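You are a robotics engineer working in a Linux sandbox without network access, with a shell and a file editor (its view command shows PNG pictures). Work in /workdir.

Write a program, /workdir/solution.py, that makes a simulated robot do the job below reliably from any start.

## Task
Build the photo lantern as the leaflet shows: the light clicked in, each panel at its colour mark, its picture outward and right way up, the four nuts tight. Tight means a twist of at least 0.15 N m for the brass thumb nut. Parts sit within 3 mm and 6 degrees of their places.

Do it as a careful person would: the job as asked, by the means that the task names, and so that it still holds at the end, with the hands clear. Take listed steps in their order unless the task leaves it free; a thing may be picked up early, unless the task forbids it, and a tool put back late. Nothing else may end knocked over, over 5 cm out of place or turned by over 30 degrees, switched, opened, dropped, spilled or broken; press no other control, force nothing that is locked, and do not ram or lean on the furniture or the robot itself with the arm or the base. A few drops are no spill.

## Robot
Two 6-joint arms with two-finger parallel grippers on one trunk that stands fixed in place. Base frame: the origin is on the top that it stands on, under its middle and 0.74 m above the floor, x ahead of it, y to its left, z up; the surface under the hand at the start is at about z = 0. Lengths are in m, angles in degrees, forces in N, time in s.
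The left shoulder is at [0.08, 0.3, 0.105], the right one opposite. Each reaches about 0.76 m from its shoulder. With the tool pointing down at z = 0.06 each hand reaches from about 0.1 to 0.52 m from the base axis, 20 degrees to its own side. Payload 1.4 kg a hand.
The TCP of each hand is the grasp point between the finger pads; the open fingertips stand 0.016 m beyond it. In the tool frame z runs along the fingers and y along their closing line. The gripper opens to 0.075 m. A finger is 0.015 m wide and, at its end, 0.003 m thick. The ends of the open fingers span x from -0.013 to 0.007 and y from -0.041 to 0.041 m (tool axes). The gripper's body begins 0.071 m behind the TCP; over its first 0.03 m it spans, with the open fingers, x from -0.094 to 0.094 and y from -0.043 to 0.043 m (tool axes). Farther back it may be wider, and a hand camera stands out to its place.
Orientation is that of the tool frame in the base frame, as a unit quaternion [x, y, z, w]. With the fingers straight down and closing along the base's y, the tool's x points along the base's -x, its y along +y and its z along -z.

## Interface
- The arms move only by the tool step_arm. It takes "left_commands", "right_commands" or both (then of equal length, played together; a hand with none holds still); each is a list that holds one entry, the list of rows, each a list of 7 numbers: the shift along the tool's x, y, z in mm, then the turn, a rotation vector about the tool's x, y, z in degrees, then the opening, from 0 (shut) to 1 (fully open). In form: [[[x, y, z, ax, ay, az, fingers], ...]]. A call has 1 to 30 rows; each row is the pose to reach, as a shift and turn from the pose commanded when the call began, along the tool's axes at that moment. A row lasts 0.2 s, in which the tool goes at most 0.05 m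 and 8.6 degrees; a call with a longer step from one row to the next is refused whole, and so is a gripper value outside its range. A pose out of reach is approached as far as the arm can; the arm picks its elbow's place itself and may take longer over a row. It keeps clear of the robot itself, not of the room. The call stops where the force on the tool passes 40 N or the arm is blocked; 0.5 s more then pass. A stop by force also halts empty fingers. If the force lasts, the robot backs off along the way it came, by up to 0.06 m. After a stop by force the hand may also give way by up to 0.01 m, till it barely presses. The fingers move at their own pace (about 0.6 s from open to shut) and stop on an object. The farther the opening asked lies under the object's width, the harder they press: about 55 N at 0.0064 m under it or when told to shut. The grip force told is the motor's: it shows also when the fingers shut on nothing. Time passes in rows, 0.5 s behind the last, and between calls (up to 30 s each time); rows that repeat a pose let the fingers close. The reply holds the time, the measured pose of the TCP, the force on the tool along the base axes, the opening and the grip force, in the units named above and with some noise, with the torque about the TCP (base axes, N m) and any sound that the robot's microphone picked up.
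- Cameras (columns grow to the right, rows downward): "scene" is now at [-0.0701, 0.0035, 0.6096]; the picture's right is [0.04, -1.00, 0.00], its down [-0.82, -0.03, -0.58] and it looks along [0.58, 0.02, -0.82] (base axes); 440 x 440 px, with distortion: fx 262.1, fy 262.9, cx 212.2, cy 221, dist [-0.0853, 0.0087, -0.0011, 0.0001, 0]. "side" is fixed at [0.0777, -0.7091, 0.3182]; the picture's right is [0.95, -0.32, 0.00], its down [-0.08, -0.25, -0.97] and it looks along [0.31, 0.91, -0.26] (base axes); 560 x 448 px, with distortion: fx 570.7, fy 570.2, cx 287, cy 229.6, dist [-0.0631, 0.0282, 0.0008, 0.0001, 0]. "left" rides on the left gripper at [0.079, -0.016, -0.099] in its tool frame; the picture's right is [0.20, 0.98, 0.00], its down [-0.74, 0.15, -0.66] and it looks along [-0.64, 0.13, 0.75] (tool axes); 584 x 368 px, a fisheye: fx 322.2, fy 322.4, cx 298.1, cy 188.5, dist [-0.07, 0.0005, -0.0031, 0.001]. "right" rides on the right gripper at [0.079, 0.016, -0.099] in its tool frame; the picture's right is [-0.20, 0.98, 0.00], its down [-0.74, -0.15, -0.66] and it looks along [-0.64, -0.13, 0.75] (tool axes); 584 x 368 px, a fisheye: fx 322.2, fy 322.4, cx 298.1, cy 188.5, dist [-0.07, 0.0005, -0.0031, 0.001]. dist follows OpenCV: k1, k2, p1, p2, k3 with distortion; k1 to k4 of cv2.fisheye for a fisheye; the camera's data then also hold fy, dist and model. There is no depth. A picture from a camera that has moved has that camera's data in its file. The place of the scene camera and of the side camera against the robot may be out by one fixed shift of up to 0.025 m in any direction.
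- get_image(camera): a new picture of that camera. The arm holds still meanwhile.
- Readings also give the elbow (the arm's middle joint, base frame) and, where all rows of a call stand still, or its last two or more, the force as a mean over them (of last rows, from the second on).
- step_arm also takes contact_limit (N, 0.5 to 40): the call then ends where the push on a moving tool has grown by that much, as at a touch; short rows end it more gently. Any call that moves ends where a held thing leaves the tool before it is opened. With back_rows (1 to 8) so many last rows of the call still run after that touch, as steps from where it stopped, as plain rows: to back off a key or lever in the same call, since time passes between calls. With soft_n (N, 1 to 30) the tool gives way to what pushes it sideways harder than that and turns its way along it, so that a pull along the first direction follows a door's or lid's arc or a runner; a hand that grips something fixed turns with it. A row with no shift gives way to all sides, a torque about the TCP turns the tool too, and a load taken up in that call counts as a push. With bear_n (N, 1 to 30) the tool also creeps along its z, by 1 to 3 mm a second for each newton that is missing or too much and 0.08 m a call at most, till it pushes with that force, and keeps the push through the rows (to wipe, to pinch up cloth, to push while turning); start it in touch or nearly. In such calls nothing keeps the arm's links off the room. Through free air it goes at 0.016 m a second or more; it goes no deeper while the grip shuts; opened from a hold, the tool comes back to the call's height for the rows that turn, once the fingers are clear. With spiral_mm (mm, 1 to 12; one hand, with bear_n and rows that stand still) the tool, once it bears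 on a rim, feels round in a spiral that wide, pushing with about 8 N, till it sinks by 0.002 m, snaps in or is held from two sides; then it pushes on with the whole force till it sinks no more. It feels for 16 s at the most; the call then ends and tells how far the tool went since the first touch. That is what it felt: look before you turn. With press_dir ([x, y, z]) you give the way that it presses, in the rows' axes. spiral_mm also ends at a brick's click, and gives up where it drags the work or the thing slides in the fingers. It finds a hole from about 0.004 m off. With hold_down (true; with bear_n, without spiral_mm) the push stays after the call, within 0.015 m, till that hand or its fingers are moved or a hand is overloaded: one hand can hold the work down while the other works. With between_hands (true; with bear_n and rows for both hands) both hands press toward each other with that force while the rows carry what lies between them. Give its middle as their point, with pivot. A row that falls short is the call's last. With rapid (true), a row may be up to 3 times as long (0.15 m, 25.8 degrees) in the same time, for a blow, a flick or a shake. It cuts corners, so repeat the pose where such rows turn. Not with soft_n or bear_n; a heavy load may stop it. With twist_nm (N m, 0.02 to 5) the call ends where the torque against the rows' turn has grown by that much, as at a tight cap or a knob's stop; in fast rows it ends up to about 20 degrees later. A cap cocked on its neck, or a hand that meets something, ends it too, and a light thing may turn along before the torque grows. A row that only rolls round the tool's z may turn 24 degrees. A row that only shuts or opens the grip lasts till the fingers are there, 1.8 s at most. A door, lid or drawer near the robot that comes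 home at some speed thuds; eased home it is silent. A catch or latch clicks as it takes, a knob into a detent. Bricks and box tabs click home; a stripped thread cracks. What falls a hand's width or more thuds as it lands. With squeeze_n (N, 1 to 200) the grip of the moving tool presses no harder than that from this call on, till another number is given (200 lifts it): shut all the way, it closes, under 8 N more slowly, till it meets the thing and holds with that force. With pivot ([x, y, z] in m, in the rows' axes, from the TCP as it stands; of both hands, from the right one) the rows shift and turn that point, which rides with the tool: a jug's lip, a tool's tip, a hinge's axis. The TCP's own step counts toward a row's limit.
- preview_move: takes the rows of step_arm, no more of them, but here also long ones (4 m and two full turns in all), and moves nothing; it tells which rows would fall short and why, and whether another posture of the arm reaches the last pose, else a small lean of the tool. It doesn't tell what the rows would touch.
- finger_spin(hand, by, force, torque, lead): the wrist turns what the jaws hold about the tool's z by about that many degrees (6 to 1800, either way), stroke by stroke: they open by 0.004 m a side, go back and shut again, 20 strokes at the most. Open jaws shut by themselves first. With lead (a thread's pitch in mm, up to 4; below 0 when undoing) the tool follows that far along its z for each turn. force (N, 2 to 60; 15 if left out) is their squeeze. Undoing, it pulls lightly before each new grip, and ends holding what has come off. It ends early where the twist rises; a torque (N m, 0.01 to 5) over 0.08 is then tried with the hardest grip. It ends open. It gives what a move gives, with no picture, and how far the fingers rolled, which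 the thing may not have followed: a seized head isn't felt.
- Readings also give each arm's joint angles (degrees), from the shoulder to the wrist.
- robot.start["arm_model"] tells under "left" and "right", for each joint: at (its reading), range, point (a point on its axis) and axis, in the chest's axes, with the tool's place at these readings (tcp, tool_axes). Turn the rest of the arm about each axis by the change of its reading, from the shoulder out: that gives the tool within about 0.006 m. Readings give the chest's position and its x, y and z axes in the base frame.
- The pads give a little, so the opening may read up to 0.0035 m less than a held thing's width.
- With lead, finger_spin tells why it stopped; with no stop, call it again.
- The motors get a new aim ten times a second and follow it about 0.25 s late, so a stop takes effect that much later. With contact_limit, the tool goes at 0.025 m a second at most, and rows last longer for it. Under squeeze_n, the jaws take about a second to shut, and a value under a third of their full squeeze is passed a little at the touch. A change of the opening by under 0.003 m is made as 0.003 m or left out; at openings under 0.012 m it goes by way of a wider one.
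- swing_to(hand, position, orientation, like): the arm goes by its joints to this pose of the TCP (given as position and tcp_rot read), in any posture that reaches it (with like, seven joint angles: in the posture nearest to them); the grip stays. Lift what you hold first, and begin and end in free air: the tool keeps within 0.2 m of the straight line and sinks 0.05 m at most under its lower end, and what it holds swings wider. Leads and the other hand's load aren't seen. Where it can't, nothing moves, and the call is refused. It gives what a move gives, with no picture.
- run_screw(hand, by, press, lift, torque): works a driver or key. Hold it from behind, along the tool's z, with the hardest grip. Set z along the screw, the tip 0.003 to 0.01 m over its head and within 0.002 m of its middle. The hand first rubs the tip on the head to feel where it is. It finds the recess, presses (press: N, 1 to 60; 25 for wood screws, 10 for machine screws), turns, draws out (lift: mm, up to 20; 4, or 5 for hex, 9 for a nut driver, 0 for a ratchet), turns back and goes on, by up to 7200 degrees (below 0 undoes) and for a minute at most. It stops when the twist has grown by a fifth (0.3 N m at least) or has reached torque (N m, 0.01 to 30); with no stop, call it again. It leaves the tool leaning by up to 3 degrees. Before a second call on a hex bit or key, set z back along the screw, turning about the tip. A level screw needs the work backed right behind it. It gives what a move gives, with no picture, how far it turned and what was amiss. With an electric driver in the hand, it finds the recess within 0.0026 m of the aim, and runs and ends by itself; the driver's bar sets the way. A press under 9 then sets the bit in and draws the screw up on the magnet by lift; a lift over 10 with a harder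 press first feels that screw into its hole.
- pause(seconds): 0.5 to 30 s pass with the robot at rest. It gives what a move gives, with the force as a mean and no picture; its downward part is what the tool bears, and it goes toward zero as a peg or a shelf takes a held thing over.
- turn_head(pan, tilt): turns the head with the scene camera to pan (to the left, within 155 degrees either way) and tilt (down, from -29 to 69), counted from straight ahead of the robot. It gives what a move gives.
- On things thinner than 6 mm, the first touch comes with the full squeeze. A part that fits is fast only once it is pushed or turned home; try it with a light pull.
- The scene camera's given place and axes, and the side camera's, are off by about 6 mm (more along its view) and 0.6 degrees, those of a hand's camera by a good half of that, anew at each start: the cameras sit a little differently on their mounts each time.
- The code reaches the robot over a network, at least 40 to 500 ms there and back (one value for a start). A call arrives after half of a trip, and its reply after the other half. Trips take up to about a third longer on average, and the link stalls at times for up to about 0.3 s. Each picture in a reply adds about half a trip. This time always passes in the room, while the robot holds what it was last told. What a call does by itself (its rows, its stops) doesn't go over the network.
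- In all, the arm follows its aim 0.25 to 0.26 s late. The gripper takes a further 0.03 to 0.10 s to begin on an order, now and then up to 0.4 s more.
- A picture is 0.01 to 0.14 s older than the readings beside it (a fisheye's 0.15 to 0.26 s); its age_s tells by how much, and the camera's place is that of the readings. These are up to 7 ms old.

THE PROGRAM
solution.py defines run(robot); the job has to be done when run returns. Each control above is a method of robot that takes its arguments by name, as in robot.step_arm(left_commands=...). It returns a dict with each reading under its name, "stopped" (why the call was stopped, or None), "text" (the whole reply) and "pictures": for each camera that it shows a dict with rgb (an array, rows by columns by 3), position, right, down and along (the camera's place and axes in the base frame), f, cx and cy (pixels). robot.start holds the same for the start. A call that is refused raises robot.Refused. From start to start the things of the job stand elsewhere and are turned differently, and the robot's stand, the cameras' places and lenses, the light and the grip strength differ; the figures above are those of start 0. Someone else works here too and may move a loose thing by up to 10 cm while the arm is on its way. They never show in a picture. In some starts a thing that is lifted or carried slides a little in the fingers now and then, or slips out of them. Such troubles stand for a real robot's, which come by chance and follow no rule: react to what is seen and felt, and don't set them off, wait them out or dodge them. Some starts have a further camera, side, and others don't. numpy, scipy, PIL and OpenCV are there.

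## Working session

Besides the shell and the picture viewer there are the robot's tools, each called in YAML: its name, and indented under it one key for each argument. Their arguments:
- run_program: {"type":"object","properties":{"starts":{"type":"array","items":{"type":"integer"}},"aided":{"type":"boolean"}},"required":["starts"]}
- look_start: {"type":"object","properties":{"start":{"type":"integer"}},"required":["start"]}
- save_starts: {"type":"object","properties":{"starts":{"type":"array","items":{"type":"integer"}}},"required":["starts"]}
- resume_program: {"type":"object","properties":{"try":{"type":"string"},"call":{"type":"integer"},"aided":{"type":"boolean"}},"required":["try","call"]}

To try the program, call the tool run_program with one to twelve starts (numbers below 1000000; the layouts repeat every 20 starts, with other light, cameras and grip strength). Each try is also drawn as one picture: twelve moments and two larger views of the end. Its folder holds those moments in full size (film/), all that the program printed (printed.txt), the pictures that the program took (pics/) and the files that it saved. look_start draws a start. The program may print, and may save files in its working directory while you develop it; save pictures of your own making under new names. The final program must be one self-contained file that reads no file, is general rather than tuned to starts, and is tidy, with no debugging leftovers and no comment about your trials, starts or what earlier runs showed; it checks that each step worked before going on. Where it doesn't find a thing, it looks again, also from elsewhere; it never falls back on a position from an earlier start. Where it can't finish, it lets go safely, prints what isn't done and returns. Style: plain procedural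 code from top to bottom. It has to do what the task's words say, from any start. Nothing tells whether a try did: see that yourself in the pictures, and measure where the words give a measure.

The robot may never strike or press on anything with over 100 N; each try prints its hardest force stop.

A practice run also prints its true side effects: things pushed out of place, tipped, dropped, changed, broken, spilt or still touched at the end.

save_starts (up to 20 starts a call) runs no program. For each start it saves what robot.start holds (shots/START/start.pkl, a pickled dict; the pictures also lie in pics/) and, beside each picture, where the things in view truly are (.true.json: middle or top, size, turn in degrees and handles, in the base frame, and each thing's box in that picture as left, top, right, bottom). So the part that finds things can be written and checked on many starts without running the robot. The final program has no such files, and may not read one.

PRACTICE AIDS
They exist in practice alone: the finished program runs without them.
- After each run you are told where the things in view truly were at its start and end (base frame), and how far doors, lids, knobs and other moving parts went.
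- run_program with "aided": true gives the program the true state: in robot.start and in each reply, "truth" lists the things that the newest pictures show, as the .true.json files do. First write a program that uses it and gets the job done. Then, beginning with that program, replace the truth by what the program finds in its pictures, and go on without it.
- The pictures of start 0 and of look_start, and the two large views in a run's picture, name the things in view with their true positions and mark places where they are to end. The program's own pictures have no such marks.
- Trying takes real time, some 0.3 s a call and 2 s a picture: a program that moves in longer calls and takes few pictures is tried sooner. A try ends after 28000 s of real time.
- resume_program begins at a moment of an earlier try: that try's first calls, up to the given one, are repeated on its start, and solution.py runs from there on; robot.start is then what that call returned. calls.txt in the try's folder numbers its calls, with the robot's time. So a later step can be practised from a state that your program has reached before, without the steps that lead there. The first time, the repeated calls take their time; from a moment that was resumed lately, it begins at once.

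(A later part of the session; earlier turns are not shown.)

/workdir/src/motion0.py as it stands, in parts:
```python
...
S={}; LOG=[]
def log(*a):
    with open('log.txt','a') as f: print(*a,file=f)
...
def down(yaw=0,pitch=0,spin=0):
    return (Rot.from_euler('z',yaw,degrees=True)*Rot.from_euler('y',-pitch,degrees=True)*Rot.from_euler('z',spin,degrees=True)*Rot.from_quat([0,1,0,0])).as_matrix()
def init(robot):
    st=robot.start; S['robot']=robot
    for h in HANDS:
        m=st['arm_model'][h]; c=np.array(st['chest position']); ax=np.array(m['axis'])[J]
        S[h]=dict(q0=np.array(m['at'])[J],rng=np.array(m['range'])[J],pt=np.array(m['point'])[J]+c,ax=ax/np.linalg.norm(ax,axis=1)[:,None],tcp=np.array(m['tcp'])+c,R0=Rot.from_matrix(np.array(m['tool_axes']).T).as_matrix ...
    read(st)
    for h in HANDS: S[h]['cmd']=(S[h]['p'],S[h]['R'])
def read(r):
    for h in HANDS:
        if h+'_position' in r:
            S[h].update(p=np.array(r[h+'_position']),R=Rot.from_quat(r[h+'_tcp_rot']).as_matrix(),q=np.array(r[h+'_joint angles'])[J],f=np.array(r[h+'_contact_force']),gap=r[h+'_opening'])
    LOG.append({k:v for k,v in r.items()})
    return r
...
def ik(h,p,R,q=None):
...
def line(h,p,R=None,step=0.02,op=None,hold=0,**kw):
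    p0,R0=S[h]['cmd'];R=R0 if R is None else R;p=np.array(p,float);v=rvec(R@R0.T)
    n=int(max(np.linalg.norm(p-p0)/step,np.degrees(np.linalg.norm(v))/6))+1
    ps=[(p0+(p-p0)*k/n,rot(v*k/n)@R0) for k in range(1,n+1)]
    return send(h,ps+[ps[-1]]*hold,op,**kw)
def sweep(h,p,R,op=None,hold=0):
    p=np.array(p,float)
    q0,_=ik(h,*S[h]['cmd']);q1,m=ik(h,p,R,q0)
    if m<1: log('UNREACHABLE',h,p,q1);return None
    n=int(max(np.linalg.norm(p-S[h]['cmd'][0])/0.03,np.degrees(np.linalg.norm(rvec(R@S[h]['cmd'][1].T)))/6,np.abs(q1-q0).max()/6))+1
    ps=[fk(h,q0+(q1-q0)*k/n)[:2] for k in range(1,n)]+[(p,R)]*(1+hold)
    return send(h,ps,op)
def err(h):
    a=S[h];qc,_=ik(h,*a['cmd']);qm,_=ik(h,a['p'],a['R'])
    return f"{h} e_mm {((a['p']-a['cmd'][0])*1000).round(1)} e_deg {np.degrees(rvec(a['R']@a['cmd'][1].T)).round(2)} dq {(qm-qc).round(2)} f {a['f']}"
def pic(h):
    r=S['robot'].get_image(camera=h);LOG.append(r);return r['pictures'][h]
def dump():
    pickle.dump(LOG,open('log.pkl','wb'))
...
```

View /workdir/view/a.png

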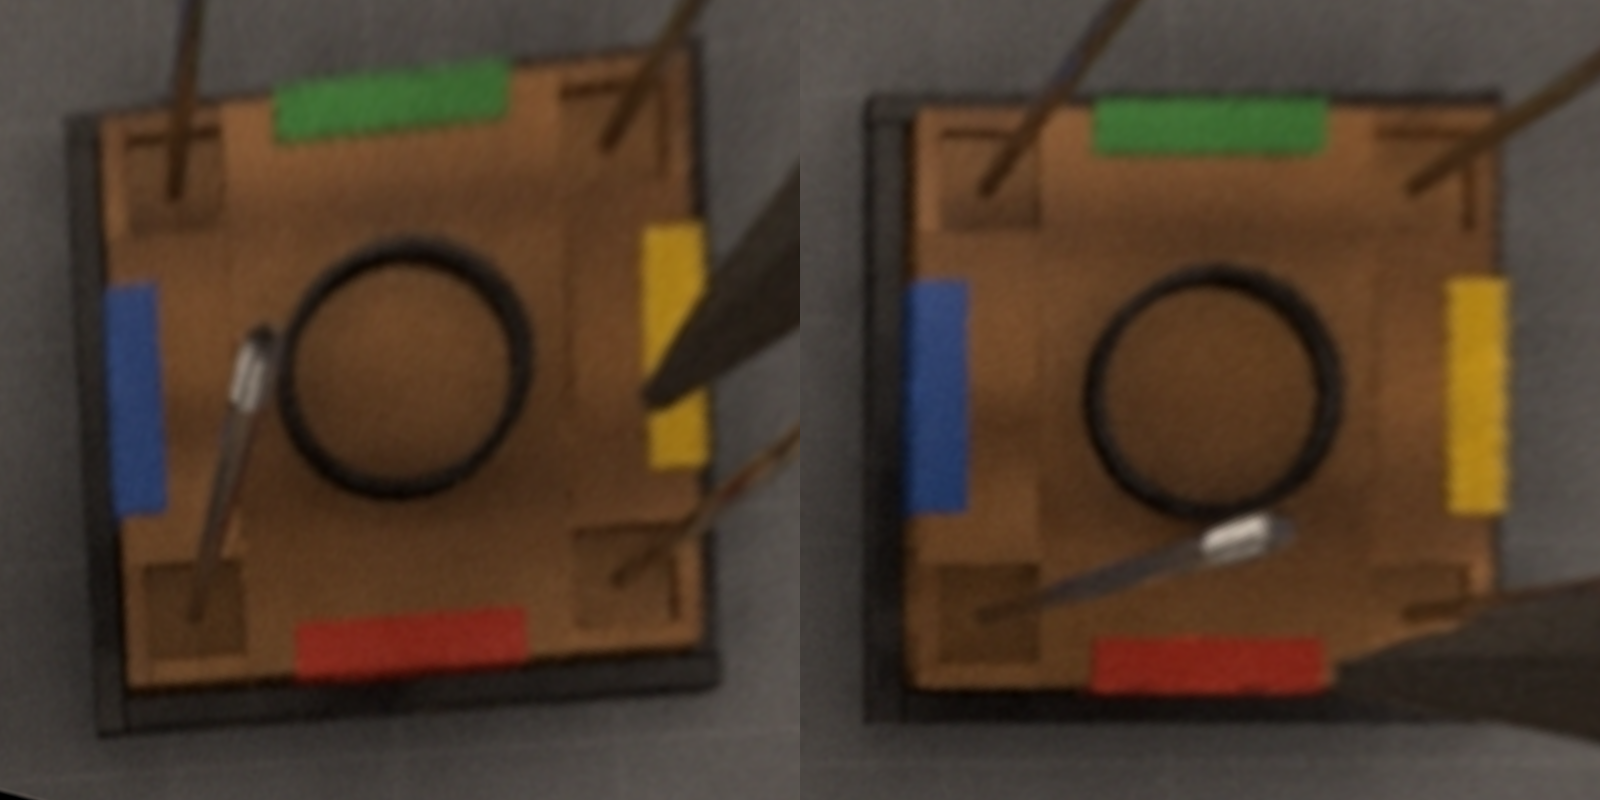

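```bash
cd /workdir; cat > src/geo.py <<'E'
# ---------------------------------------------------------------- poses and cameras

def rot(v):
    """Rotation matrix of a rotation vector in degrees."""
    return cv2.Rodrigues(np.radians(np.asarray(v, float)))[0]


def rvec(R):
    """Rotation vector, in degrees, of a rotation matrix or a pose."""
    return Rotation.from_matrix(R[:3, :3]).as_rotvec(degrees=True)


def pose(p=(0, 0, 0), R=None):
    T = np.eye(4)
    T[:3, 3] = p
    if R is not None:
        T[:3, :3] = R[:3, :3]
    return T


def inv(T):
    return pose(-T[:3, :3].T @ T[:3, 3], T[:3, :3].T)


def turn(yaw):
    return rot((0, 0, yaw))


def nudge(x):
    """Pose of six numbers: a shift in mm and a rotation vector in degrees."""
    return pose(x[:3], rot(x[3:6]))


def six(T):
    return np.r_[T[:3, 3], rvec(T)]


def carry(T, P):
    return np.asarray(P, float) @ T[:3, :3].T + T[:3, 3]


def unit(v):
    return v / (np.linalg.norm(v, axis=-1, keepdims=True) + 1e-12)


def wrap(angle, period=360.0):
    return (angle + period / 2) % period - period / 2


def stated_pose(pic):
    axes = np.array([pic["right"], pic["down"], pic["along"]], float).T
    return pose(np.array(pic["position"]) * 1000, Rotation.from_matrix(axes).as_matrix())


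def project(pic, X):
    """Pixels of points given in the camera's frame."""
    k = pic["dist"]
    if pic["model"] == "fisheye":
        r = np.hypot(X[..., 0], X[..., 1]) + 1e-9
        t = np.minimum(np.arctan2(r, X[..., 2]), 1.5)
        t2 = t * t
        s = t * (1 + t2 * (k[0] + t2 * (k[1] + t2 * (k[2] + t2 * k[3])))) / r
        x, y = X[..., 0] * s, X[..., 1] * s
    else:
        z = np.maximum(X[..., 2], 1e-3)
        a, b = X[..., 0] / z, X[..., 1] / z
        r2 = np.minimum(a * a + b * b, 3.0)
        s = 1 + r2 * (k[0] + r2 * (k[1] + r2 * k[4]))
        x = a * s + 2 * k[2] * a * b + k[3] * (r2 + 2 * a * a)
        y = b * s + k[2] * (r2 + 2 * b * b) + 2 * k[3] * a * b
    return np.stack([pic["cx"] + pic["f"] * x, pic["cy"] + pic["fy"] * y], -1)


def rays(pic, uv):
    """Unit rays, in the camera's frame, through pixels."""
    K = np.array([[pic["f"], 0, pic["cx"]], [0, pic["fy"], pic["cy"]], [0, 0, 1.0]])
    undistort = cv2.fisheye.undistortPoints if pic["model"] == "fisheye" else cv2.undistortPoints
    flat = undistort(np.array(uv, float).reshape(-1, 1, 2), K, np.array(pic["dist"], float))[:, 0]
    return unit(np.c_[flat, np.ones(len(flat))])


def sample(image, uv):
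    """Image values at an array (rows, columns, 2) of pixels."""
    uv = np.clip(uv, -50, 5000).astype(np.float32)
    return cv2.remap(image, uv[..., 0], uv[..., 1], cv2.INTER_LINEAR, borderMode=cv2.BORDER_REPLICATE)


E
cat > src/head.py <<'E'
import numpy as np
import cv2
from scipy.optimize import least_squares
from scipy.spatial import ConvexHull
from scipy.spatial.transform import Rotation
E
cat > src/exp2.py <<'E'
def run(robot):
    init(robot)
    T=robot.start['truth']
    B=np.array([o for o in T if o['name']=='lantern base'][0]['centre']);B[2]=0
    for h,sg in (('left',1),('right',-1)):
        for op in (0.0,0.3,1.0):
            line(h,S[h]['p'],op=op,hold=4);pic(h)
        line(h,[0.36,0.3*sg,0.15],down(0,8));sweep(h,[0.33,0.3*sg,0.2],down(0,20))
    rng=np.random.default_rng(2)
    for h,sg in (('left',1),('right',-1)):
        k=0
        while k<28:
            tgt=B+([rng.uniform(-0.08,0.11),rng.uniform(0.1,0.25)*sg,0.04] if k%7>3 else [0,0,0.04])
            az=np.degrees(np.arctan2(tgt[1]-0.3*sg,tgt[0]-0.06))
            R=down(az+rng.uniform(-25,25),rng.uniform(0,50),rng.uniform(-100,100)*(1 if k%2 else 0.3))
            d=rng.uniform(0.16,0.30)
            cam=R@np.array([0.079,-0.016*sg,-0.099]);al=R@np.array([-0.64,0.13*sg,0.75]);dn=R@np.array([-0.74,0.15*sg,-0.66])
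            v=al-0.3*dn;v/=np.linalg.norm(v)
            p=tgt-v*d-cam
            if not(0.175<p[2]<0.28 and (p+cam)[2]>0.19 and 0.17<p[0]<B[0]+0.12 and p[1]*sg>-0.1 and ik(h,p,R)[1]>3):continue
            sweep(h,p,R,hold=2);log(k,p.round(3),err(h));pic(h);k+=1
        sweep(h,[0.33,0.3*sg,0.2],down(0,20))
    dump()
E
cat src/motion0.py src/exp2.py > solution.py
python3 -c "
import cv2,numpy as np
a=cv2.imread('runs/003_start0/pics/006_left.png')[::-1,::-1][280:368,20:110]
b=cv2.imread('runs/003_start0/pics/015_left.png')[::-1,::-1][205:330,470:560]
c=cv2.imread('runs/003_start0/pics/015_left.png')[::-1,::-1][265:360,345:445]
d=cv2.imread('shots/0/pics/000_side.png')[330:415,210:360]
f=lambda x:cv2.resize(x,None,fx=400/x.shape[0],fy=400/x.shape[0],interpolation=cv2.INTER_CUBIC)
cv2.imwrite('view/a.png',np.hstack([f(a),f(b),f(c)]))"
```

```text
(no output)
```

run_program:
  starts: [2,4,7]
  aided: true

```text
start 2: the program ran to its end; ended at 203 s after 131 calls; force stops 0; side effects: none; picture: runs/005_start2/film.png
truly, at the start (base frame, m): lantern post middle [0.457, 0.23, 0.056], turned -90.0 degrees; red lantern panel middle [0.425, -0.18, 0.054], turned -90.0 degrees; lantern post middle [0.395, 0.23, 0.056], turned -90.0 degrees; yellow lantern panel middle [0.359, -0.072, 0.054], turned -90.0 degrees; lantern post middle [0.457, 0.3, 0.056], turned -90.0 degrees; green lantern panel middle [0.359, -0.18, 0.054], turned -90.0 degrees; lantern post middle [0.395, 0.3, 0.056], turned -90.0 degrees; blue lantern panel middle [0.425, -0.072, 0.054], turned -90.0 degrees; lantern roof middle [0.251, 0.352, 0.028], turned 65.0 degrees; lantern puck light middle [0.436, 0.077, 0.023], turned -170.0 degrees; brass thumb nut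 middle [0.272, -0.008, 0.019], turned -105.0 degrees; brass thumb nut middle [0.228, -0.11, 0.019], turned 38.0 degrees; brass thumb nut middle [0.178, -0.151, 0.009], turned -3.0 degrees; brass thumb nut middle [0.267, -0.204, 0.019], turned -90.0 degrees; lantern base middle [0.333, 0.08, 0.068], turned -90.0 degrees; lantern kit board middle [0.355, 0.08, 0.013], turned -90.0 degrees
truly, at the end (base frame, m): lantern post middle [0.457, 0.23, 0.056], turned -90.0 degrees; red lantern panel middle [0.425, -0.18, 0.054], turned -90.0 degrees; lantern post middle [0.395, 0.23, 0.056], turned -90.0 degrees; yellow lantern panel middle [0.359, -0.072, 0.054], turned -90.0 degrees; lantern post middle [0.457, 0.3, 0.056], turned -90.0 degrees; green lantern panel middle [0.359, -0.18, 0.054], turned -90.0 degrees; lantern post middle [0.395, 0.3, 0.056], turned -90.0 degrees; blue lantern panel middle [0.425, -0.072, 0.054], turned -90.0 degrees; lantern roof middle [0.251, 0.352, 0.028], turned 65.0 degrees; lantern puck light middle [0.436, 0.077, 0.023], turned -170.0 degrees; brass thumb nut middle [0.272, -0.008, 0.019], turned -105.0 degrees; brass thumb nut middle [0.228, -0.11, 0.019], turned 38.0 degrees; brass thumb nut middle [0.178, -0.151, 0.009], turned -3.0 degrees; brass thumb nut middle [0.267, -0.204, 0.019], turned -90.0 degrees; lantern base middle [0.333, 0.08, 0.068], turned -90.0 degrees; orange club t-shirt middle [0.315, -0.534, 0.033], its own corners (two of the hem, then the upper outer ends) [[0.249, -0.537, 0.002], [0.306, -0.539, 0.001], [0.343, -0.633, 0.001], [0.258, -0.456, 0.006]], the middle of its top edge [0.397, -0.54, 0.002], 20% lying open

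start 4: the program ran to its end; ended at 268 s after 130 calls; force stops 0; side effects: none; picture: runs/005_start4/film.png
truly, at the start (base frame, m): lantern post middle [0.457, 0.13, 0.056], turned -90.0 degrees; red lantern panel middle [0.425, -0.28, 0.054], turned -90.0 degrees; lantern post middle [0.395, 0.13, 0.056], turned -90.0 degrees; yellow lantern panel middle [0.359, -0.172, 0.054], turned -90.0 degrees; lantern post middle [0.457, 0.2, 0.056], turned -90.0 degrees; green lantern panel middle [0.359, -0.28, 0.054], turned -90.0 degrees; lantern post middle [0.395, 0.2, 0.056], turned -90.0 degrees; blue lantern panel middle [0.425, -0.172, 0.054], turned -90.0 degrees; lantern roof middle [0.293, 0.128, 0.028], turned -95.0 degrees; lantern puck light middle [0.452, -0.092, 0.023], turned -6.0 degrees; brass thumb nut middle [0.223, -0.118, 0.019], turned -180.0 degrees; brass thumb nut middle [0.267, -0.196, 0.019], turned -90.0 degrees; brass thumb nut middle [0.191, -0.218, 0.009], turned 80.0 degrees; brass thumb nut middle [0.278, -0.287, 0.019], turned -70.0 degrees; lantern kit board middle [0.355, -0.02, 0.013], turned -90.0 degrees; lantern base middle [0.333, -0.02, 0.068], turned -90.0 degrees
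truly, at the end (base frame, m): lantern post middle [0.457, 0.13, 0.056], turned -90.0 degrees; red lantern panel middle [0.425, -0.28, 0.054], turned -90.0 degrees; lantern post middle [0.395, 0.13, 0.056], turned -90.0 degrees; yellow lantern panel middle [0.359, -0.172, 0.054], turned -90.0 degrees; lantern post middle [0.457, 0.2, 0.056], turned -90.0 degrees; green lantern panel middle [0.359, -0.28, 0.054], turned -90.0 degrees; lantern post middle [0.395, 0.2, 0.056], turned -90.0 degrees; blue lantern panel middle [0.425, -0.172, 0.054], turned -90.0 degrees; lantern roof middle [0.293, 0.128, 0.028], turned -95.0 degrees; lantern puck light middle [0.452, -0.092, 0.023], turned -6.0 degrees; brass thumb nut middle [0.223, -0.118, 0.019], turned -180.0 degrees; brass thumb nut middle [0.267, -0.196, 0.019], turned -90.0 degrees; brass thumb nut middle [0.191, -0.218, 0.009], turned 80.0 degrees; brass thumb nut middle [0.278, -0.287, 0.019], turned -70.0 degrees; lantern base middle [0.333, -0.02, 0.068], turned -90.0 degrees; lantern kit board middle [0.355, -0.02, 0.013], turned -90.0 degrees

start 7: the program ran to its end; ended at 256 s after 131 calls; force stops 0; side effects: none; picture: runs/005_start7/film.png
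truly, at the start (base frame, m): lantern post middle [0.457, 0.18, 0.056], turned -90.0 degrees; red lantern panel middle [0.425, -0.23, 0.054], turned -90.0 degrees; lantern post middle [0.395, 0.18, 0.056], turned -90.0 degrees; yellow lantern panel middle [0.359, -0.122, 0.054], turned -90.0 degrees; lantern post middle [0.457, 0.25, 0.056], turned -90.0 degrees; green lantern panel middle [0.359, -0.23, 0.054], turned -90.0 degrees; lantern post middle [0.395, 0.25, 0.056], turned -90.0 degrees; blue lantern panel middle [0.425, -0.122, 0.054], turned -90.0 degrees; lantern roof middle [0.288, 0.296, 0.028], turned -131.0 degrees; lantern puck light middle [0.452, -0.028, 0.023], turned 108.0 degrees; brass thumb nut middle [0.199, -0.07, 0.011], turned -83.0 degrees; brass thumb nut middle [0.241, -0.167, 0.019], turned 37.0 degrees; brass thumb nut middle [0.227, -0.212, 0.019], turned -168.0 degrees; brass thumb nut middle [0.284, -0.269, 0.019], turned -48.0 degrees; photo lantern leaflet middle [0.612, 0.103, 0.133], turned -88.0 degrees; lantern base middle [0.333, 0.03, 0.068], turned -90.0 degrees
truly, at the end (base frame, m): lantern post middle [0.457, 0.18, 0.056], turned -90.0 degrees; red lantern panel middle [0.425, -0.23, 0.054], turned -90.0 degrees; lantern post middle [0.395, 0.18, 0.056], turned -90.0 degrees; yellow lantern panel middle [0.359, -0.122, 0.054], turned -90.0 degrees; lantern post middle [0.457, 0.25, 0.056], turned -90.0 degrees; green lantern panel middle [0.359, -0.23, 0.054], turned -90.0 degrees; lantern post middle [0.395, 0.25, 0.056], turned -90.0 degrees; blue lantern panel middle [0.425, -0.122, 0.054], turned -90.0 degrees; lantern roof middle [0.288, 0.296, 0.028], turned -131.0 degrees; lantern puck light middle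 [0.452, -0.028, 0.023], turned 108.0 degrees; brass thumb nut middle [0.199, -0.07, 0.011], turned -83.0 degrees; brass thumb nut middle [0.241, -0.167, 0.019], turned 37.0 degrees; brass thumb nut middle [0.227, -0.212, 0.019], turned -168.0 degrees; brass thumb nut middle [0.284, -0.269, 0.019], turned -48.0 degrees; lantern base middle [0.333, 0.03, 0.068], turned -90.0 degrees; orange club t-shirt middle [0.315, -0.584, 0.033], its own corners (two of the hem, then the upper outer ends) [[0.249, -0.587, 0.002], [0.306, -0.589, 0.001], [0.343, -0.683, 0.001], [0.258, -0.506, 0.006]], the middle of its top edge [0.397, -0.59, 0.002], 20% lying open
```

View /workdir/view/a.png

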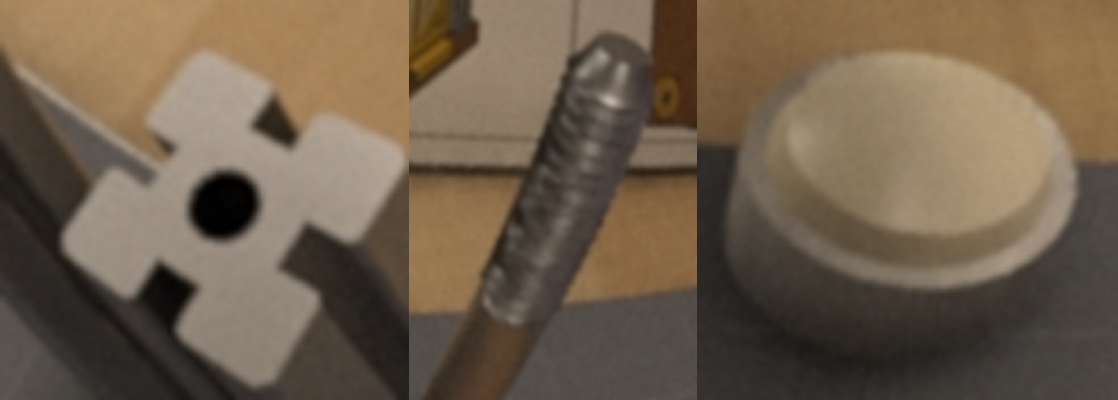

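```bash
cd /workdir; cat > src/fit.py <<'E'
# ---------------------------------------------------------------- shapes and edge fitting

# Expected change of colour (brightness, red against blue, green) from outside to inside an edge.
ANY, BRIGHT, DARK = (0, 0, 0), (1, 0, 0), (-1, 0, 0)
TINTS = {"red": (-0.2, 0.4, -0.9), "green": (0, -0.6, 0.8), "blue": (0, -1, 0), "yellow": (0.4, 0.7, 0.6)}


def new_shape():
    """Edge pieces (middle, half length, way inward, tint), round barrels and convex solids."""
    return {"edges": np.zeros((0, 12)), "barrels": [], "solids": []}


def add_line(shape, a, b, inward=(0, 0, 0), tint=ANY, step=5.0, margin=0.7):
    a, b = np.array(a, float), np.array(b, float)
    along = unit(b - a)
    length = np.linalg.norm(b - a) - 2 * margin
    n = max(1, round(length / step))
    rows = [[*(a + along * (margin + length * (k + 0.5) / n)), *(along * length / n / 2), *inward, *tint]
            for k in range(n)]
    shape["edges"] = np.vstack([shape["edges"], rows])


def add_outline(shape, corners, z, tint=ANY, step=5.0):
    """A level outline whose corners run anticlockwise."""
    for a, b in zip(corners, np.roll(corners, -1, 0)):
        inward = unit(np.array([a[1] - b[1], b[0] - a[0], 0.0]))
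        add_line(shape, (*a, z), (*b, z), inward, tint, step)


def add_circle(shape, x, y, z, r, tint=ANY, n=20):
    a = np.arange(n) * 2 * np.pi / n
    out = np.c_[np.cos(a), np.sin(a), 0 * a]
    along = np.c_[-np.sin(a), np.cos(a), 0 * a] * r * min(np.pi / n, 0.15)
    shape["edges"] = np.vstack([shape["edges"], np.c_[(x, y, z) + r * out, along, -out, np.tile(tint, (n, 1))]])


def add_solid(shape, points):
    planes = ConvexHull(np.array(points, float)).equations
    shape["solids"].append(planes[np.unique(planes.round(4), axis=0, return_index=True)[1]])


def add_block(shape, corners, z0, z1):
    add_solid(shape, [(*c, z) for c in corners for z in (z0, z1)])


def add_barrel(shape, x, y, z0, z1, r, tint=ANY, thin=False):
    """An upright cylinder; a thin one is measured by both its sides at once."""
    shape["barrels"].append((x, y, z0, z1, r, tint, thin))
    a = np.arange(16) * np.pi / 8
    add_block(shape, np.c_[x + r * np.cos(a), y + r * np.sin(a)], z0, z1)


def rect(x, y, dx, dy):
    return np.array([(x + dx, y + dy), (x - dx, y + dy), (x - dx, y - dy), (x + dx, y - dy)], float)


def pieces(shape, eye):
    """All edge pieces as seen from eye, each with its half width if it is a thin barrel."""
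    rows = [np.c_[shape["edges"], np.zeros(len(shape["edges"]))]]
    for x, y, z0, z1, r, tint, thin in shape["barrels"]:
        d = max(np.hypot(eye[0] - x, eye[1] - y), r * 1.01)
        toward = np.array([eye[0] - x, eye[1] - y, 0]) / d
        side = np.array([-toward[1], toward[0], 0])
        n = max(1, round((z1 - z0 - 1.4) / 4))
        half = (z1 - z0 - 1.4) / n / 2
        for k in range(n):
            middle = np.array([x, y, z0 + 0.7 + half * (2 * k + 1)])
            if thin:
                rows.append([[*middle, 0, 0, half, *side, *tint, r]])
                continue
            for sign in (1, -1):
                out = toward * r / d + sign * side * np.sqrt(1 - (r / d) ** 2)
                rows.append([[*(middle + r * out), 0, 0, half, *-out, *tint, 0]])
    return np.vstack(rows)


def hidden(points, blockers, margin=0.0, skip=0.0):
    """Which points (camera frame) lie behind a solid of the (shape, pose in the camera) blockers."""
    out = np.zeros(len(points), bool)
    far = np.linalg.norm(points, axis=1)
    for shape, T in blockers:
        eye = inv(T)[:3, 3]
        ways = (points / far[:, None]) @ T[:3, :3]
        for planes in shape["solids"]:
            height = planes[:, :3] @ eye + planes[:, 3] - margin
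            slope = ways @ planes[:, :3].T
            cut = -height / np.where(np.abs(slope) < 1e-9, 1e-9, slope)
            enter = np.where(slope <= -1e-9, cut, 0).max(1)
            leave = np.where(slope > -1e-9, cut, 1e9).min(1)
            out |= (enter < leave) & (enter < far - skip)
    return out


def in_picture(pic, uv, border=4):
    rows, columns = pic["rgb"].shape[:2]
    inside = (uv[:, 0] > border) & (uv[:, 0] < columns - 1 - border)
    inside &= (uv[:, 1] > border) & (uv[:, 1] < rows - 1 - border)
    return inside & (np.hypot(uv[:, 0] - pic["cx"], uv[:, 1] - pic["cy"]) < 315)


def visible_pieces(pic, shape, T, blockers):
    E = pieces(shape, inv(T)[:3, 3])
    X = carry(T, E[:, :3])
    keep = in_picture(pic, project(pic, X)) & (X[:, 2] > 10)
    E, X = E[keep], X[keep]
    thin = E[:, 12] > 0
    keep = ~hidden(X, blockers, margin=1.2, skip=4.0)
    keep[~thin] &= ~hidden(X[~thin], [(shape, T)], margin=-0.15)
    keep[thin] &= ~hidden(X[thin], [(shape, T)], margin=-0.15, skip=14.0)
    return E[keep]


def colours(pic):
    """The picture as brightness, red against blue, and green against both."""
    if "colours" not in pic:
        mix = np.array([[0.58, 0.58, 0.58], [0.9, 0, -0.9], [-0.55, 1.1, -0.55]], np.float32)
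        pic["colours"] = cv2.transform(pic["rgb"].astype(np.float32), mix)
    return pic["colours"]


def piece_geometry(pic, E, T):
    """Pixel, half length, inward normal and half width of each piece in the picture."""
    uv = project(pic, carry(T, E[:, :3]))
    along = project(pic, carry(T, E[:, :3] + E[:, 3:6])) - uv
    normal = unit(along)[:, ::-1] * (1, -1)
    inward = ((project(pic, carry(T, E[:, :3] + E[:, 6:9] * 0.5)) - uv) * normal).sum(1) * 2
    normal[inward < 0] *= -1
    return uv, along, normal, np.abs(inward) * E[:, 12]


def edge_profiles(pic, E, T, reach):
    """How strong an edge each piece finds at every half pixel along its normal."""
    uv, along, normal, width = piece_geometry(pic, E, T)
    offsets = np.arange(-2 * reach, 2 * reach + 1) * 0.5
    kernel = np.arange(-5, 6) * np.exp(-np.arange(-5, 6) ** 2 / 5.0)
    kernel = (kernel / np.abs(kernel).sum() * 2).astype(np.float32)[None]
    wide = np.arange(-2 * reach - 5, 2 * reach + 6) * 0.5

    def strength(rows, shift, sign):
        line = uv[rows, None] + normal[rows, None] * (wide[None] + shift[:, None])[..., None]
        profile = sum(sample(colours(pic), line + along[rows, None] * k) for k in (-0.8, -0.4, 0, 0.4, 0.8)) / 5
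        slope = cv2.filter2D(profile, -1, kernel)[:, 5:-5] * sign
        tint = E[rows, None, 9:12]
        value = np.where(tint.any(2), np.maximum((slope * tint).sum(2), 0), np.linalg.norm(slope, axis=2))
        return value * 150 / (profile[..., 0].mean(1, keepdims=True) + 50)

    out = strength(np.arange(len(E)), -width, 1)
    thin = np.nonzero(width > 0)[0]
    if len(thin):
        out[thin] = np.sqrt(out[thin] * strength(thin, width[thin], -1))
    return uv, normal, offsets, out


def find_edges(pic, E, T, reach):
    """For each piece: the edge's pixel, its normal, and how far it can be trusted (0 to 1)."""
    uv, normal, offsets, g = edge_profiles(pic, E, T, reach)
    left, middle, right = g[:, :-2], g[:, 1:-1], g[:, 2:]
    score = np.where((middle > left) & (middle >= right), middle / (middle + 25), 0)
    score *= np.exp(-0.7 * (offsets[1:-1] / reach) ** 2)
    best = score.argmax(1)
    rows = np.arange(len(E))
    a, b, c = left[rows, best], middle[rows, best], right[rows, best]
    shift = offsets[best + 1] + 0.25 * (a - c) / np.minimum(a - 2 * b + c, -1e-6)
    trust = np.clip((b - 4) / 12, 0, 1) * (score[rows, best] > 0)
    return uv + normal * np.where(trust > 0, shift, 0)[:, None], normal, trust


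E
cat > dev.py <<'E'
import pickle,json,glob,sys,os,time
for _n in ('head','geo','fit','shapes'):
    if os.path.exists(f'/workdir/src/{_n}.py'): exec(compile(open(f'/workdir/src/{_n}.py').read(),f'/workdir/src/{_n}.py','exec'))
np.set_printoptions(suppress=True,linewidth=200,precision=2)
def shots(run):
    L=pickle.load(open(run+'/log.pkl','rb'));out=[];last=None
    for r in L:
        if 'left_position' in r:last=r
        for h,c in r.get('pictures',{}).items(): out.append((h,c,last,r))
    return out
def base_of(n):
    b=[o for o in json.load(open(f'/workdir/shots/{n%20}/pics/000_scene.true.json'))['things'] if o['name']=='lantern base'][0]['centre']
    return np.array([b[0]*1000,b[1]*1000,0])
def draw(pic,items,z=2,crop=None,flip=True):
    im=cv2.resize(pic['rgb'][:,:,::-1],None,fx=z,fy=z,interpolation=cv2.INTER_CUBIC)
    for E,T,col in items:
        if not len(E):continue
        uv,al,n,w=piece_geometry(pic,E,T)
        for u,a,nn,ww in zip(uv,al,n,w):
            for sg in ((1,-1) if ww>0 else (0,)):
                p=[tuple(int(v) for v in ((u+sg*nn*ww+k*a*0.6+0.5)*z-0.5)*16) for k in(1,-1)]
                cv2.line(im,p[0],p[1],col,1,cv2.LINE_AA,4)
    if crop is not None:
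        x0,y0,x1,y1=[int(max(v,0)*z) for v in crop];im=im[y0:y1,x0:x1]
    return np.ascontiguousarray(im[::-1,::-1]) if flip else im
def tile(ims,n,path='/workdir/view/a.png'):
    h=max(i.shape[0] for i in ims);w=max(i.shape[1] for i in ims)
    ims=[cv2.copyMakeBorder(i,0,h-i.shape[0],0,w-i.shape[1],0) for i in ims]
    ims+=[ims[0]*0]*(-len(ims)%n)
    cv2.imwrite(path,np.vstack([np.hstack(ims[i:i+n]) for i in range(0,len(ims),n)]))
E
cat > t2.py <<'E'
from dev import *
ims=[]
for n in (2,4,7):
    sh=[s for s in shots(f'runs/005_start{n}') if s[0]=='left']
    for k in (1,3):
        ims.append(draw(sh[k][1],[],1))
tile(ims,2)
for n in (2,4,7): print([s[2]['left_opening'] for s in shots(f'runs/005_start{n}') if s[0]=='left'][:4])
E
python3 t2.py
```

```text
[0.075, 0.0, 0.022, 0.0749]
[0.0749, 0.0, 0.0221, 0.0749]
[0.075, 0.0, 0.0221, 0.075]
```

View /workdir/view/a.png

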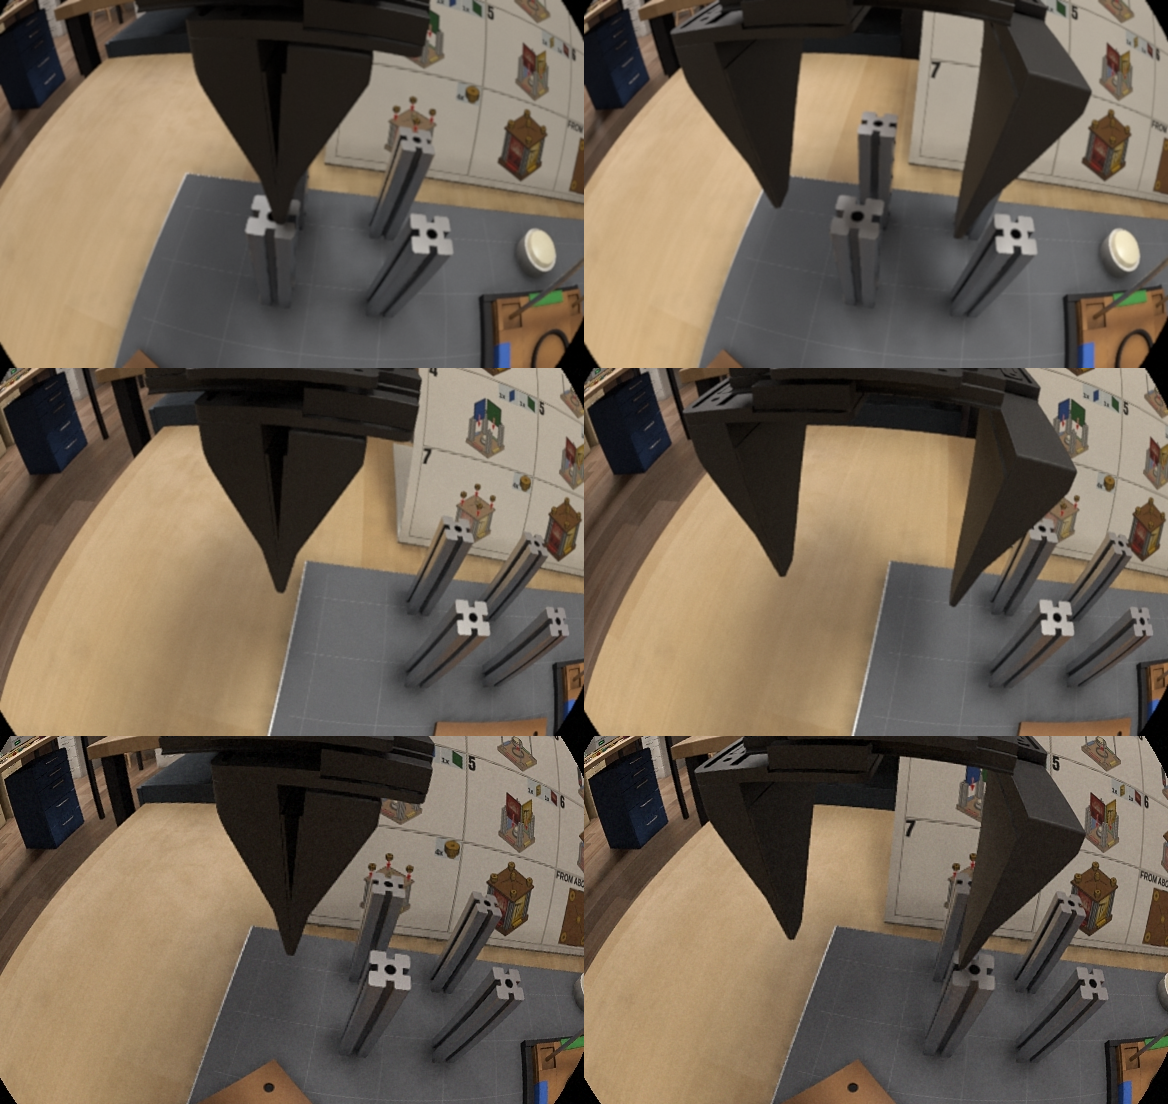

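```bash
cd /workdir; cat >> src/fit.py <<'E'
def edge_maps(pic, blur):
    """Edge strength (0 to 1) across eight directions, spread over blur pixels."""
    key = ("maps", blur)
    if key not in pic:
        if "slopes" not in pic:
            image = cv2.GaussianBlur(colours(pic), (0, 0), 1.0)
            scale = 150 / (cv2.blur(image[..., 0], (9, 9)) + 50)[..., None] / 3
            dx, dy = cv2.Sobel(image, -1, 1, 0) * scale, cv2.Sobel(image, -1, 0, 1) * scale
            size = np.sqrt((dx * dx + dy * dy).sum(2))
            way = 0.5 * np.arctan2(2 * (dx * dy).sum(2), (dx * dx - dy * dy).sum(2))
            size = np.maximum(size - 4, 0)
            pic["slopes"] = [size / (size + 15) * np.cos(way - k * np.pi / 8) ** 8 for k in range(8)]
        pic[key] = np.array([cv2.GaussianBlur(m, (0, 0), blur) - 0.7 * cv2.GaussianBlur(m, (0, 0), 2 * blur + 3)
                             for m in pic["slopes"]], np.float32)
    return pic[key]


def search(views, x, sigma, tries=1500):
    """The parameters near x at which the shapes lie best on the pictures' edges, found by sampling."""
    n = len(x)
    parts = []
    for pic, shape, place, blockers in views:
        E = visible_pieces(pic, shape, place(x), blockers)
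        if len(E):
            E = E[:: len(E) // 260 + 1]
            uv, _, normal, _ = piece_geometry(pic, E, place(x))
            moves = np.array([(project(pic, carry(place(x + d * 0.1), E[:, :3])) - uv) * 10
                              for d in np.diag(sigma)], np.float32)
            way = np.round(np.arctan2(normal[:, 1], normal[:, 0]) * 8 / np.pi).astype(int) % 8
            parts.append((pic, uv.astype(np.float32), moves, way))
    if not parts:
        return x
    reach = max(np.sqrt((m ** 2).sum((0, 2)).mean()) for _, _, m, _ in parts)
    chance = np.random.default_rng(0)
    seeds = np.zeros((1, n))
    spread = 1.1
    for blur in [b for b in (6.0, 3.0) if reach > 2 * b] + [1.5, 1.0]:
        draws = chance.standard_normal((tries, n)) * spread * chance.uniform(0.3, 1.2, (tries, 1))
        guesses = np.vstack([seeds, seeds[chance.integers(len(seeds), size=tries)] + draws]).astype(np.float32)
        score = -0.002 * (guesses ** 2).sum(1) / blur
        for pic, uv, moves, way in parts:
            maps = edge_maps(pic, blur)
            at = uv + np.tensordot(guesses, moves, 1) + 0.5
            column = np.clip(at[..., 0], 0, maps.shape[2] - 1).astype(int)
            row = np.clip(at[..., 1], 0, maps.shape[1] - 1).astype(int)
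            score += maps[way, row, column].sum(1) / sum(len(p[1]) for p in parts)
        seeds = guesses[np.argsort(-score)[:12]]
        spread = min(spread * 0.6, 1.2 * blur / reach)
    return x + seeds[0] * sigma


def fit(views, sigma, start=None, reaches=(4, 3, 2), wide=False):
    """Fits parameters x, each expected within its sigma of zero, so that shapes lie on edges.

    A view is (picture, shape, place, blockers), where place(x) is the shape's pose in the camera.
    Returns x, its covariance, the share of edge pieces found and their number."""
    sigma = np.array(sigma, float)
    x = np.zeros(len(sigma)) if start is None else np.array(start, float)
    if wide:
        x = search(views, x, sigma)
    prior = np.diag(sigma ** -2.0)
    stiffness, share, count = prior, 0.0, 0
    for reach in reaches:
        marks = []
        for pic, shape, place, blockers in views:
            E = visible_pieces(pic, shape, place(x), blockers)
            if len(E):
                marks.append((pic, E[:, :3], place, *find_edges(pic, E, place(x), reach)))
        if not marks:
            break
        trust = np.concatenate([m[5] for m in marks])

        def misses(y):
            return np.concatenate([((project(pic, carry(place(y), P)) - uv) * normal).sum(1)
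                                   for pic, P, place, uv, normal, _ in marks])

        first = misses(x)
        slope = np.array([(misses(x + d * 0.01) - first) / (d.sum() * 0.01) for d in np.diag(sigma)]).T
        step = np.zeros(len(x))
        for scale in np.geomspace(reach / 2, max(0.45, reach / 5), 6):
            weight = trust / (1 + ((first + slope @ step) / scale) ** 2) ** 2 / 0.7 ** 2
            stiffness = slope.T @ (slope * weight[:, None]) + prior
            step = -np.linalg.solve(stiffness, slope.T @ (weight * first) + prior @ x)
        x = x + step
        found = (np.abs(first + slope @ step) < 0.9) & (trust > 0.15)
        share, count = found.mean(), int(found.sum())
    return x, np.linalg.inv(stiffness), share, count


E
cat > ba1.py <<'E'
from dev import *
PAR=dict(zt=22.,zm=23.,mi=49.,mo=60.,ml=23.,ri=22.5,ro=26.,zr=25.,rod=44.,rr=2.,fo=67.,zf=18.,slot=2.3,sd=4.5,ph=10.,hole=2.6,bx0=-113.,bx1=157.,by=320.,pk=10.5,half=60.)
def post_outline(a):
    h,s,d=a['ph'],a['slot'],a['sd']
    q=[(h,s),(h,h),(s,h),(s,h-d),(-s,h-d)]
    return np.array([ (np.array(p)@turn(-90*k)[:2,:2]) for k in range(4) for p in [(h,s),(h,h),(s,h),(s,h-d),(-s,h-d)]])
def build(a):
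    s=new_shape()
    for name,ang in (('green',0),('blue',90),('red',180),('yellow',270)):
        c=rect((a['mi']+a['mo'])/2,0,(a['mo']-a['mi'])/2,a['ml'])@turn(ang)[:2,:2].T
        add_outline(s,c,a['zm'],TINTS[name],5.1)
    add_outline(s,rect(0,0,a['half'],a['half']),a['zt'],(0.6,0.8,0),7)
    add_block(s,rect(0,0,a['half'],a['half']),10,a['zt'])
    add_outline(s,rect(0,0,a['fo'],a['fo']),a['zf'],DARK,7.2);add_outline(s,rect(0,0,a['fo'],a['fo']),10,DARK,7.2)
    add_block(s,rect(0,0,a['fo'],a['fo']),10,a['zf'])
    add_circle(s,0,0,a['zr'],a['ro'],(-.6,-.8,0),24);add_circle(s,0,0,a['zr'],a['ri'],(.6,.8,0),24)
    for x,y in rect(0,0,a['rod'],a['rod']):
        add_barrel(s,x,y,25,112,a['rr'],thin=True);add_barrel(s,x,y,113,123,a['rr'],thin=True)
        add_outline(s,rect(x,y,a['pk'],a['pk']),a['zt'],DARK,6.5)
    for x,y in rect(93,185,31,35):
        add_outline(s,post_outline(a)+(x,y),101,BRIGHT,9);add_circle(s,x,y,101,a['hole'],DARK,8)
        add_block(s,rect(x,y,10,10),10,101)
    add_outline(s,np.array([(a['bx1'],a['by']),(a['bx0'],a['by']),(a['bx0'],-a['by']),(a['bx1'],-a['by'])]),10,(-.6,-.8,0),15.2)
    for x,y in rect(59,-206,33,54): add_block(s,rect(x,y,3,39),10,98)
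    return s
def mark_start(pic,T):
    hsv=cv2.cvtColor(pic['rgb'],cv2.COLOR_RGB2HSV).astype(int);H,Sa,V=hsv[...,0],hsv[...,1],hsv[...,2]
    ms=[(H>45)&(H<85)&(Sa>80),(H>100)&(H<125)&(Sa>90),((H<5)|(H>175))&(Sa>150),(H>19)&(H<30)&(Sa>190)]
    tot=0
    for k,m in enumerate(ms):
        m=(m&(V>30)).astype(np.float32)
        P=np.array([(54.5,y,23) for y in np.linspace(-20,20,7)]+[(x,y,23) for y in (-10,10) for x in (40,70)])@turn(90*k).T
        uv=project(pic,carry(T,P));g=np.arange(-60,61);m=cv2.GaussianBlur(m,(0,0),2)
        for u,w in zip(uv,[1]*7+[-1]*4): tot=tot+w*sample(m,u+np.stack(np.meshgrid(g,g),-1))
    j,i=np.unravel_index(tot.argmax(),tot.shape)
    u=project(pic,carry(T,[(0,0,23)]))[0];a,b=rays(pic,[u,u+(g[i],g[j])])
    return pose(R=rot(np.degrees(np.cross(a,b))))@T
if __name__=='__main__':
  out=[];S=build(PAR)
  for run,n in (('004',0),('004',1),('005',2),('005',4),('005',7)):
    for h in('left','right'):
        sh=[s for s in shots(f'runs/{run}_start{n}') if s[0]==h][1 if run=='004' else 4:]
        m=np.percentile([s[1]['rgb'].max(2) for s in sh],70,axis=0)
        mask=cv2.dilate(cv2.morphologyEx((m<70).astype(np.uint8),cv2.MORPH_OPEN,np.ones((5,5))),np.ones((7,7)))
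        corr=None;line=[]
        for _,pic,last,_ in sh:
            T0=inv(stated_pose(pic))@pose(base_of(n))
            import builtins
            def ip(pic,uv,border=4,mask=mask):
                ok=(uv[:,0]>4)&(uv[:,0]<579)&(uv[:,1]>4)&(uv[:,1]<363)&(np.hypot(uv[:,0]-298,uv[:,1]-188)<315)
                u=np.clip(uv.round().astype(int),0,(583,367));return ok&(mask[u[:,1],u[:,0]]==0)
            import dev;dev.in_picture=ip
            best=None
            for T in [mark_start(pic,T0)]+([corr@T0] if corr is not None else []):
                for sg in ([8,8,8,2,2,2],[3,3,3,1,1,1]):
                    c=pose(carry(T,(0,0,30)),T)
                    x,C,share,cnt=fit([(pic,S,lambda x:c@nudge(x)@inv(c)@T,[])],sg,wide=True,reaches=(5,3,2));T=c@nudge(x)@inv(c)@T
                if best is None or cnt>best[2]:best=(T,share,cnt)
            T,share,cnt=best
            if share>0.45:corr=T@inv(T0)
            line.append(int(share*100))
            for k in [k for k in pic if k=='slopes' or k=='colours' or isinstance(k,tuple)]:del pic[k]
            out.append(dict(n=n,h=h,pic=pic,last=last,T=T,share=share,mask=mask))
        print(n,h,*line,flush=True)
  pickle.dump(out,open('cal1.pkl','wb'))
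E
time python3 ba1.py
```

```text
0 left 57 54 56 58 55 57 56 55 56 53 50 53 53 57 56 56 55 51 54 53 52 56
0 right 71 56 47 58 59 52 53 60 50 51 58 57 51 54 57 57 54 53 56 55 55 53
1 left 59 54 56 56 60 55 56 56 51 53 56 56 54 56 54 54 56 54 55 54 55 54
1 right 60 60 53 60 58 59 60 59 57 54 47 53 58 61 58 61 59 60 56 56 59 61
2 left 54 48 56 53 51 64 54 56 52 63 49 53 58 58 51 51 53 51 57 54 51 54 49 58 54 59 52 58
2 right 52 55 60 57 73 97 53 59 54 59 55 54 51 63 56 63 57 54 44 56 56 52 52 57 57 51 57 49
4 left 52 56 54 49 61 54 68 54 53 60 46 60 56 83 54 52 53 48 60 57 57 55 53 56 57 61 57 64
4 right 53 55 53 51 52 76 59 57 57 52 57 67 62 90 56 60 60 58 52 50 53 55 57 56 55 53 57 64
7 left 54 52 58 53 51 70 57 59 55 58 53 63 55 83 56 53 57 53 60 53 59 58 56 61 56 66 56 59
7 right 50 53 53 61 50 20 57 57 54 57 53 58 51 50 59 51 48 59 61 93 50 54 54 56 57 55 41 65
real	1m18.727s
user	2m15.495s
sys	0m1.980s
```

```bash
cd /workdir; cat > ba2.py <<'E'
from ba1 import *
import dev
D=[d for d in pickle.load(open('cal1.pkl','rb')) if d['share']>0.45]
D=D[::2]
def setmask(mask):
    def ip(pic,uv,border=4):
        ok=(uv[:,0]>4)&(uv[:,0]<579)&(uv[:,1]>4)&(uv[:,1]<363)&(np.hypot(uv[:,0]-298,uv[:,1]-188)<315)
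        u=np.clip(uv.round().astype(int),0,(583,367));return ok&(mask[u[:,1],u[:,0]]==0)
    dev.in_picture=ip
a=dict(PAR);names=list(a)
for it in range(5):
    S=build(a);Sd=[build({**a,k:a[k]+0.01}) for k in names]
    assert all(len(s['edges'])==len(S['edges']) for s in Sd)
    H=np.eye(len(names))*0.1;g=np.zeros(len(names));sh=[];res=[]
    for d in D:
        pic,T=d['pic'],d['T'];setmask(d['mask']);eye=inv(T)[:3,3]
        A=pieces(S,eye);E=visible_pieces(pic,S,T,[])
        idx=[np.nonzero((A==e).all(1))[0][0] for e in E]
        uv,nr,tr=find_edges(pic,E,T,3 if it<2 else 2)
        f=lambda P,T:((project(pic,carry(T,P))-uv)*nr).sum(1)
        r=f(E[:,:3],T)
        Jp=np.array([(f(E[:,:3],nudge(e*0.01)@T)-r)/0.01 for e in np.eye(6)]).T
        Ja=np.array([(f(pieces(s,eye)[idx,:3],T)-r)/0.01 for s in Sd]).T
        w=tr/(1+(r/(1.5 if it<2 else 0.8))**2)**2
        Hp=np.linalg.inv(Jp.T@(Jp*w[:,None])+1e-2*np.eye(6));W=Ja.T@(Jp*w[:,None])
        H+=Ja.T@(Ja*w[:,None])-W@Hp@W.T;g+=Ja.T@(w*r)-W@Hp@(Jp.T@(w*r))
        d['b']=(Hp,W,Jp.T@(w*r));res+=list(np.abs(r[tr>0.5]))
    da=-np.linalg.solve(H,g)
    for d in D:
        Hp,W,gp=d['b'];d['T']=nudge(-Hp@(gp+W.T@da))@d['T']
    for k,v in zip(names,da):a[k]+=v*1.3
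    print(np.median(res).round(3),{k:round(float(v),2) for k,v in a.items()})
pickle.dump((a,D),open('cal2.pkl','wb'))
S=build(a);ims=[]
for d in (D[1],D[55]):
    setmask(d['mask']);u=project(d['pic'],carry(d['T'],[(0,0,40)]))[0]
    ims.append(draw(d['pic'],[(visible_pieces(d['pic'],S,d['T'],[]),d['T'],(0,255,255))],3,(u[0]-130,u[1]-110,u[0]+130,u[1]+110)))
tile(ims,2)
E
time python3 ba2.py
```

```text
0.56 {'zt': 24.48, 'zm': 25.47, 'mi': 49.68, 'mo': 61.28, 'ml': 23.94, 'ri': 21.64, 'ro': 26.49, 'zr': 26.57, 'rod': 44.64, 'rr': 2.0, 'fo': 67.54, 'zf': 18.12, 'slot': 1.9, 'sd': 3.83, 'ph': 10.34, 'hole': 2.42, 'bx0': -113.44, 'bx1': 154.88, 'by': 318.85, 'pk': 10.69, 'half': 60.22}
0.393 {'zt': 24.99, 'zm': 25.87, 'mi': 49.81, 'mo': 61.52, 'ml': 24.01, 'ri': 21.73, 'ro': 26.64, 'zr': 26.92, 'rod': 44.85, 'rr': 2.0, 'fo': 67.81, 'zf': 17.67, 'slot': 1.93, 'sd': 3.9, 'ph': 10.35, 'hole': 2.48, 'bx0': -113.6, 'bx1': 154.5, 'by': 318.08, 'pk': 10.73, 'half': 60.35}
0.262 {'zt': 24.99, 'zm': 25.97, 'mi': 49.85, 'mo': 61.48, 'ml': 24.04, 'ri': 21.75, 'ro': 26.69, 'zr': 26.93, 'rod': 44.9, 'rr': 2.0, 'fo': 67.84, 'zf': 17.63, 'slot': 1.93, 'sd': 3.99, 'ph': 10.35, 'hole': 2.48, 'bx0': -113.54, 'bx1': 154.55, 'by': 317.77, 'pk': 10.75, 'half': 60.29}
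0.212 {'zt': 24.97, 'zm': 26.04, 'mi': 49.87, 'mo': 61.49, 'ml': 24.05, 'ri': 21.75, 'ro': 26.69, 'zr': 26.91, 'rod': 44.92, 'rr': 2.0, 'fo': 67.85, 'zf': 17.63, 'slot': 1.92, 'sd': 4.01, 'ph': 10.35, 'hole': 2.49, 'bx0': -113.34, 'bx1': 154.57, 'by': 317.58, 'pk': 10.76, 'half': 60.21}
0.193 {'zt': 24.95, 'zm': 26.07, 'mi': 49.88, 'mo': 61.49, 'ml': 24.05, 'ri': 21.75, 'ro': 26.68, 'zr': 26.89, 'rod': 44.92, 'rr': 2.0, 'fo': 67.85, 'zf': 17.63, 'slot': 1.92, 'sd': 4.01, 'ph': 10.36, 'hole': 2.49, 'bx0': -113.09, 'bx1': 154.59, 'by': 317.52, 'pk': 10.77, 'half': 60.17}
real	0m15.652s
user	0m14.770s
sys	0m1.029s
```

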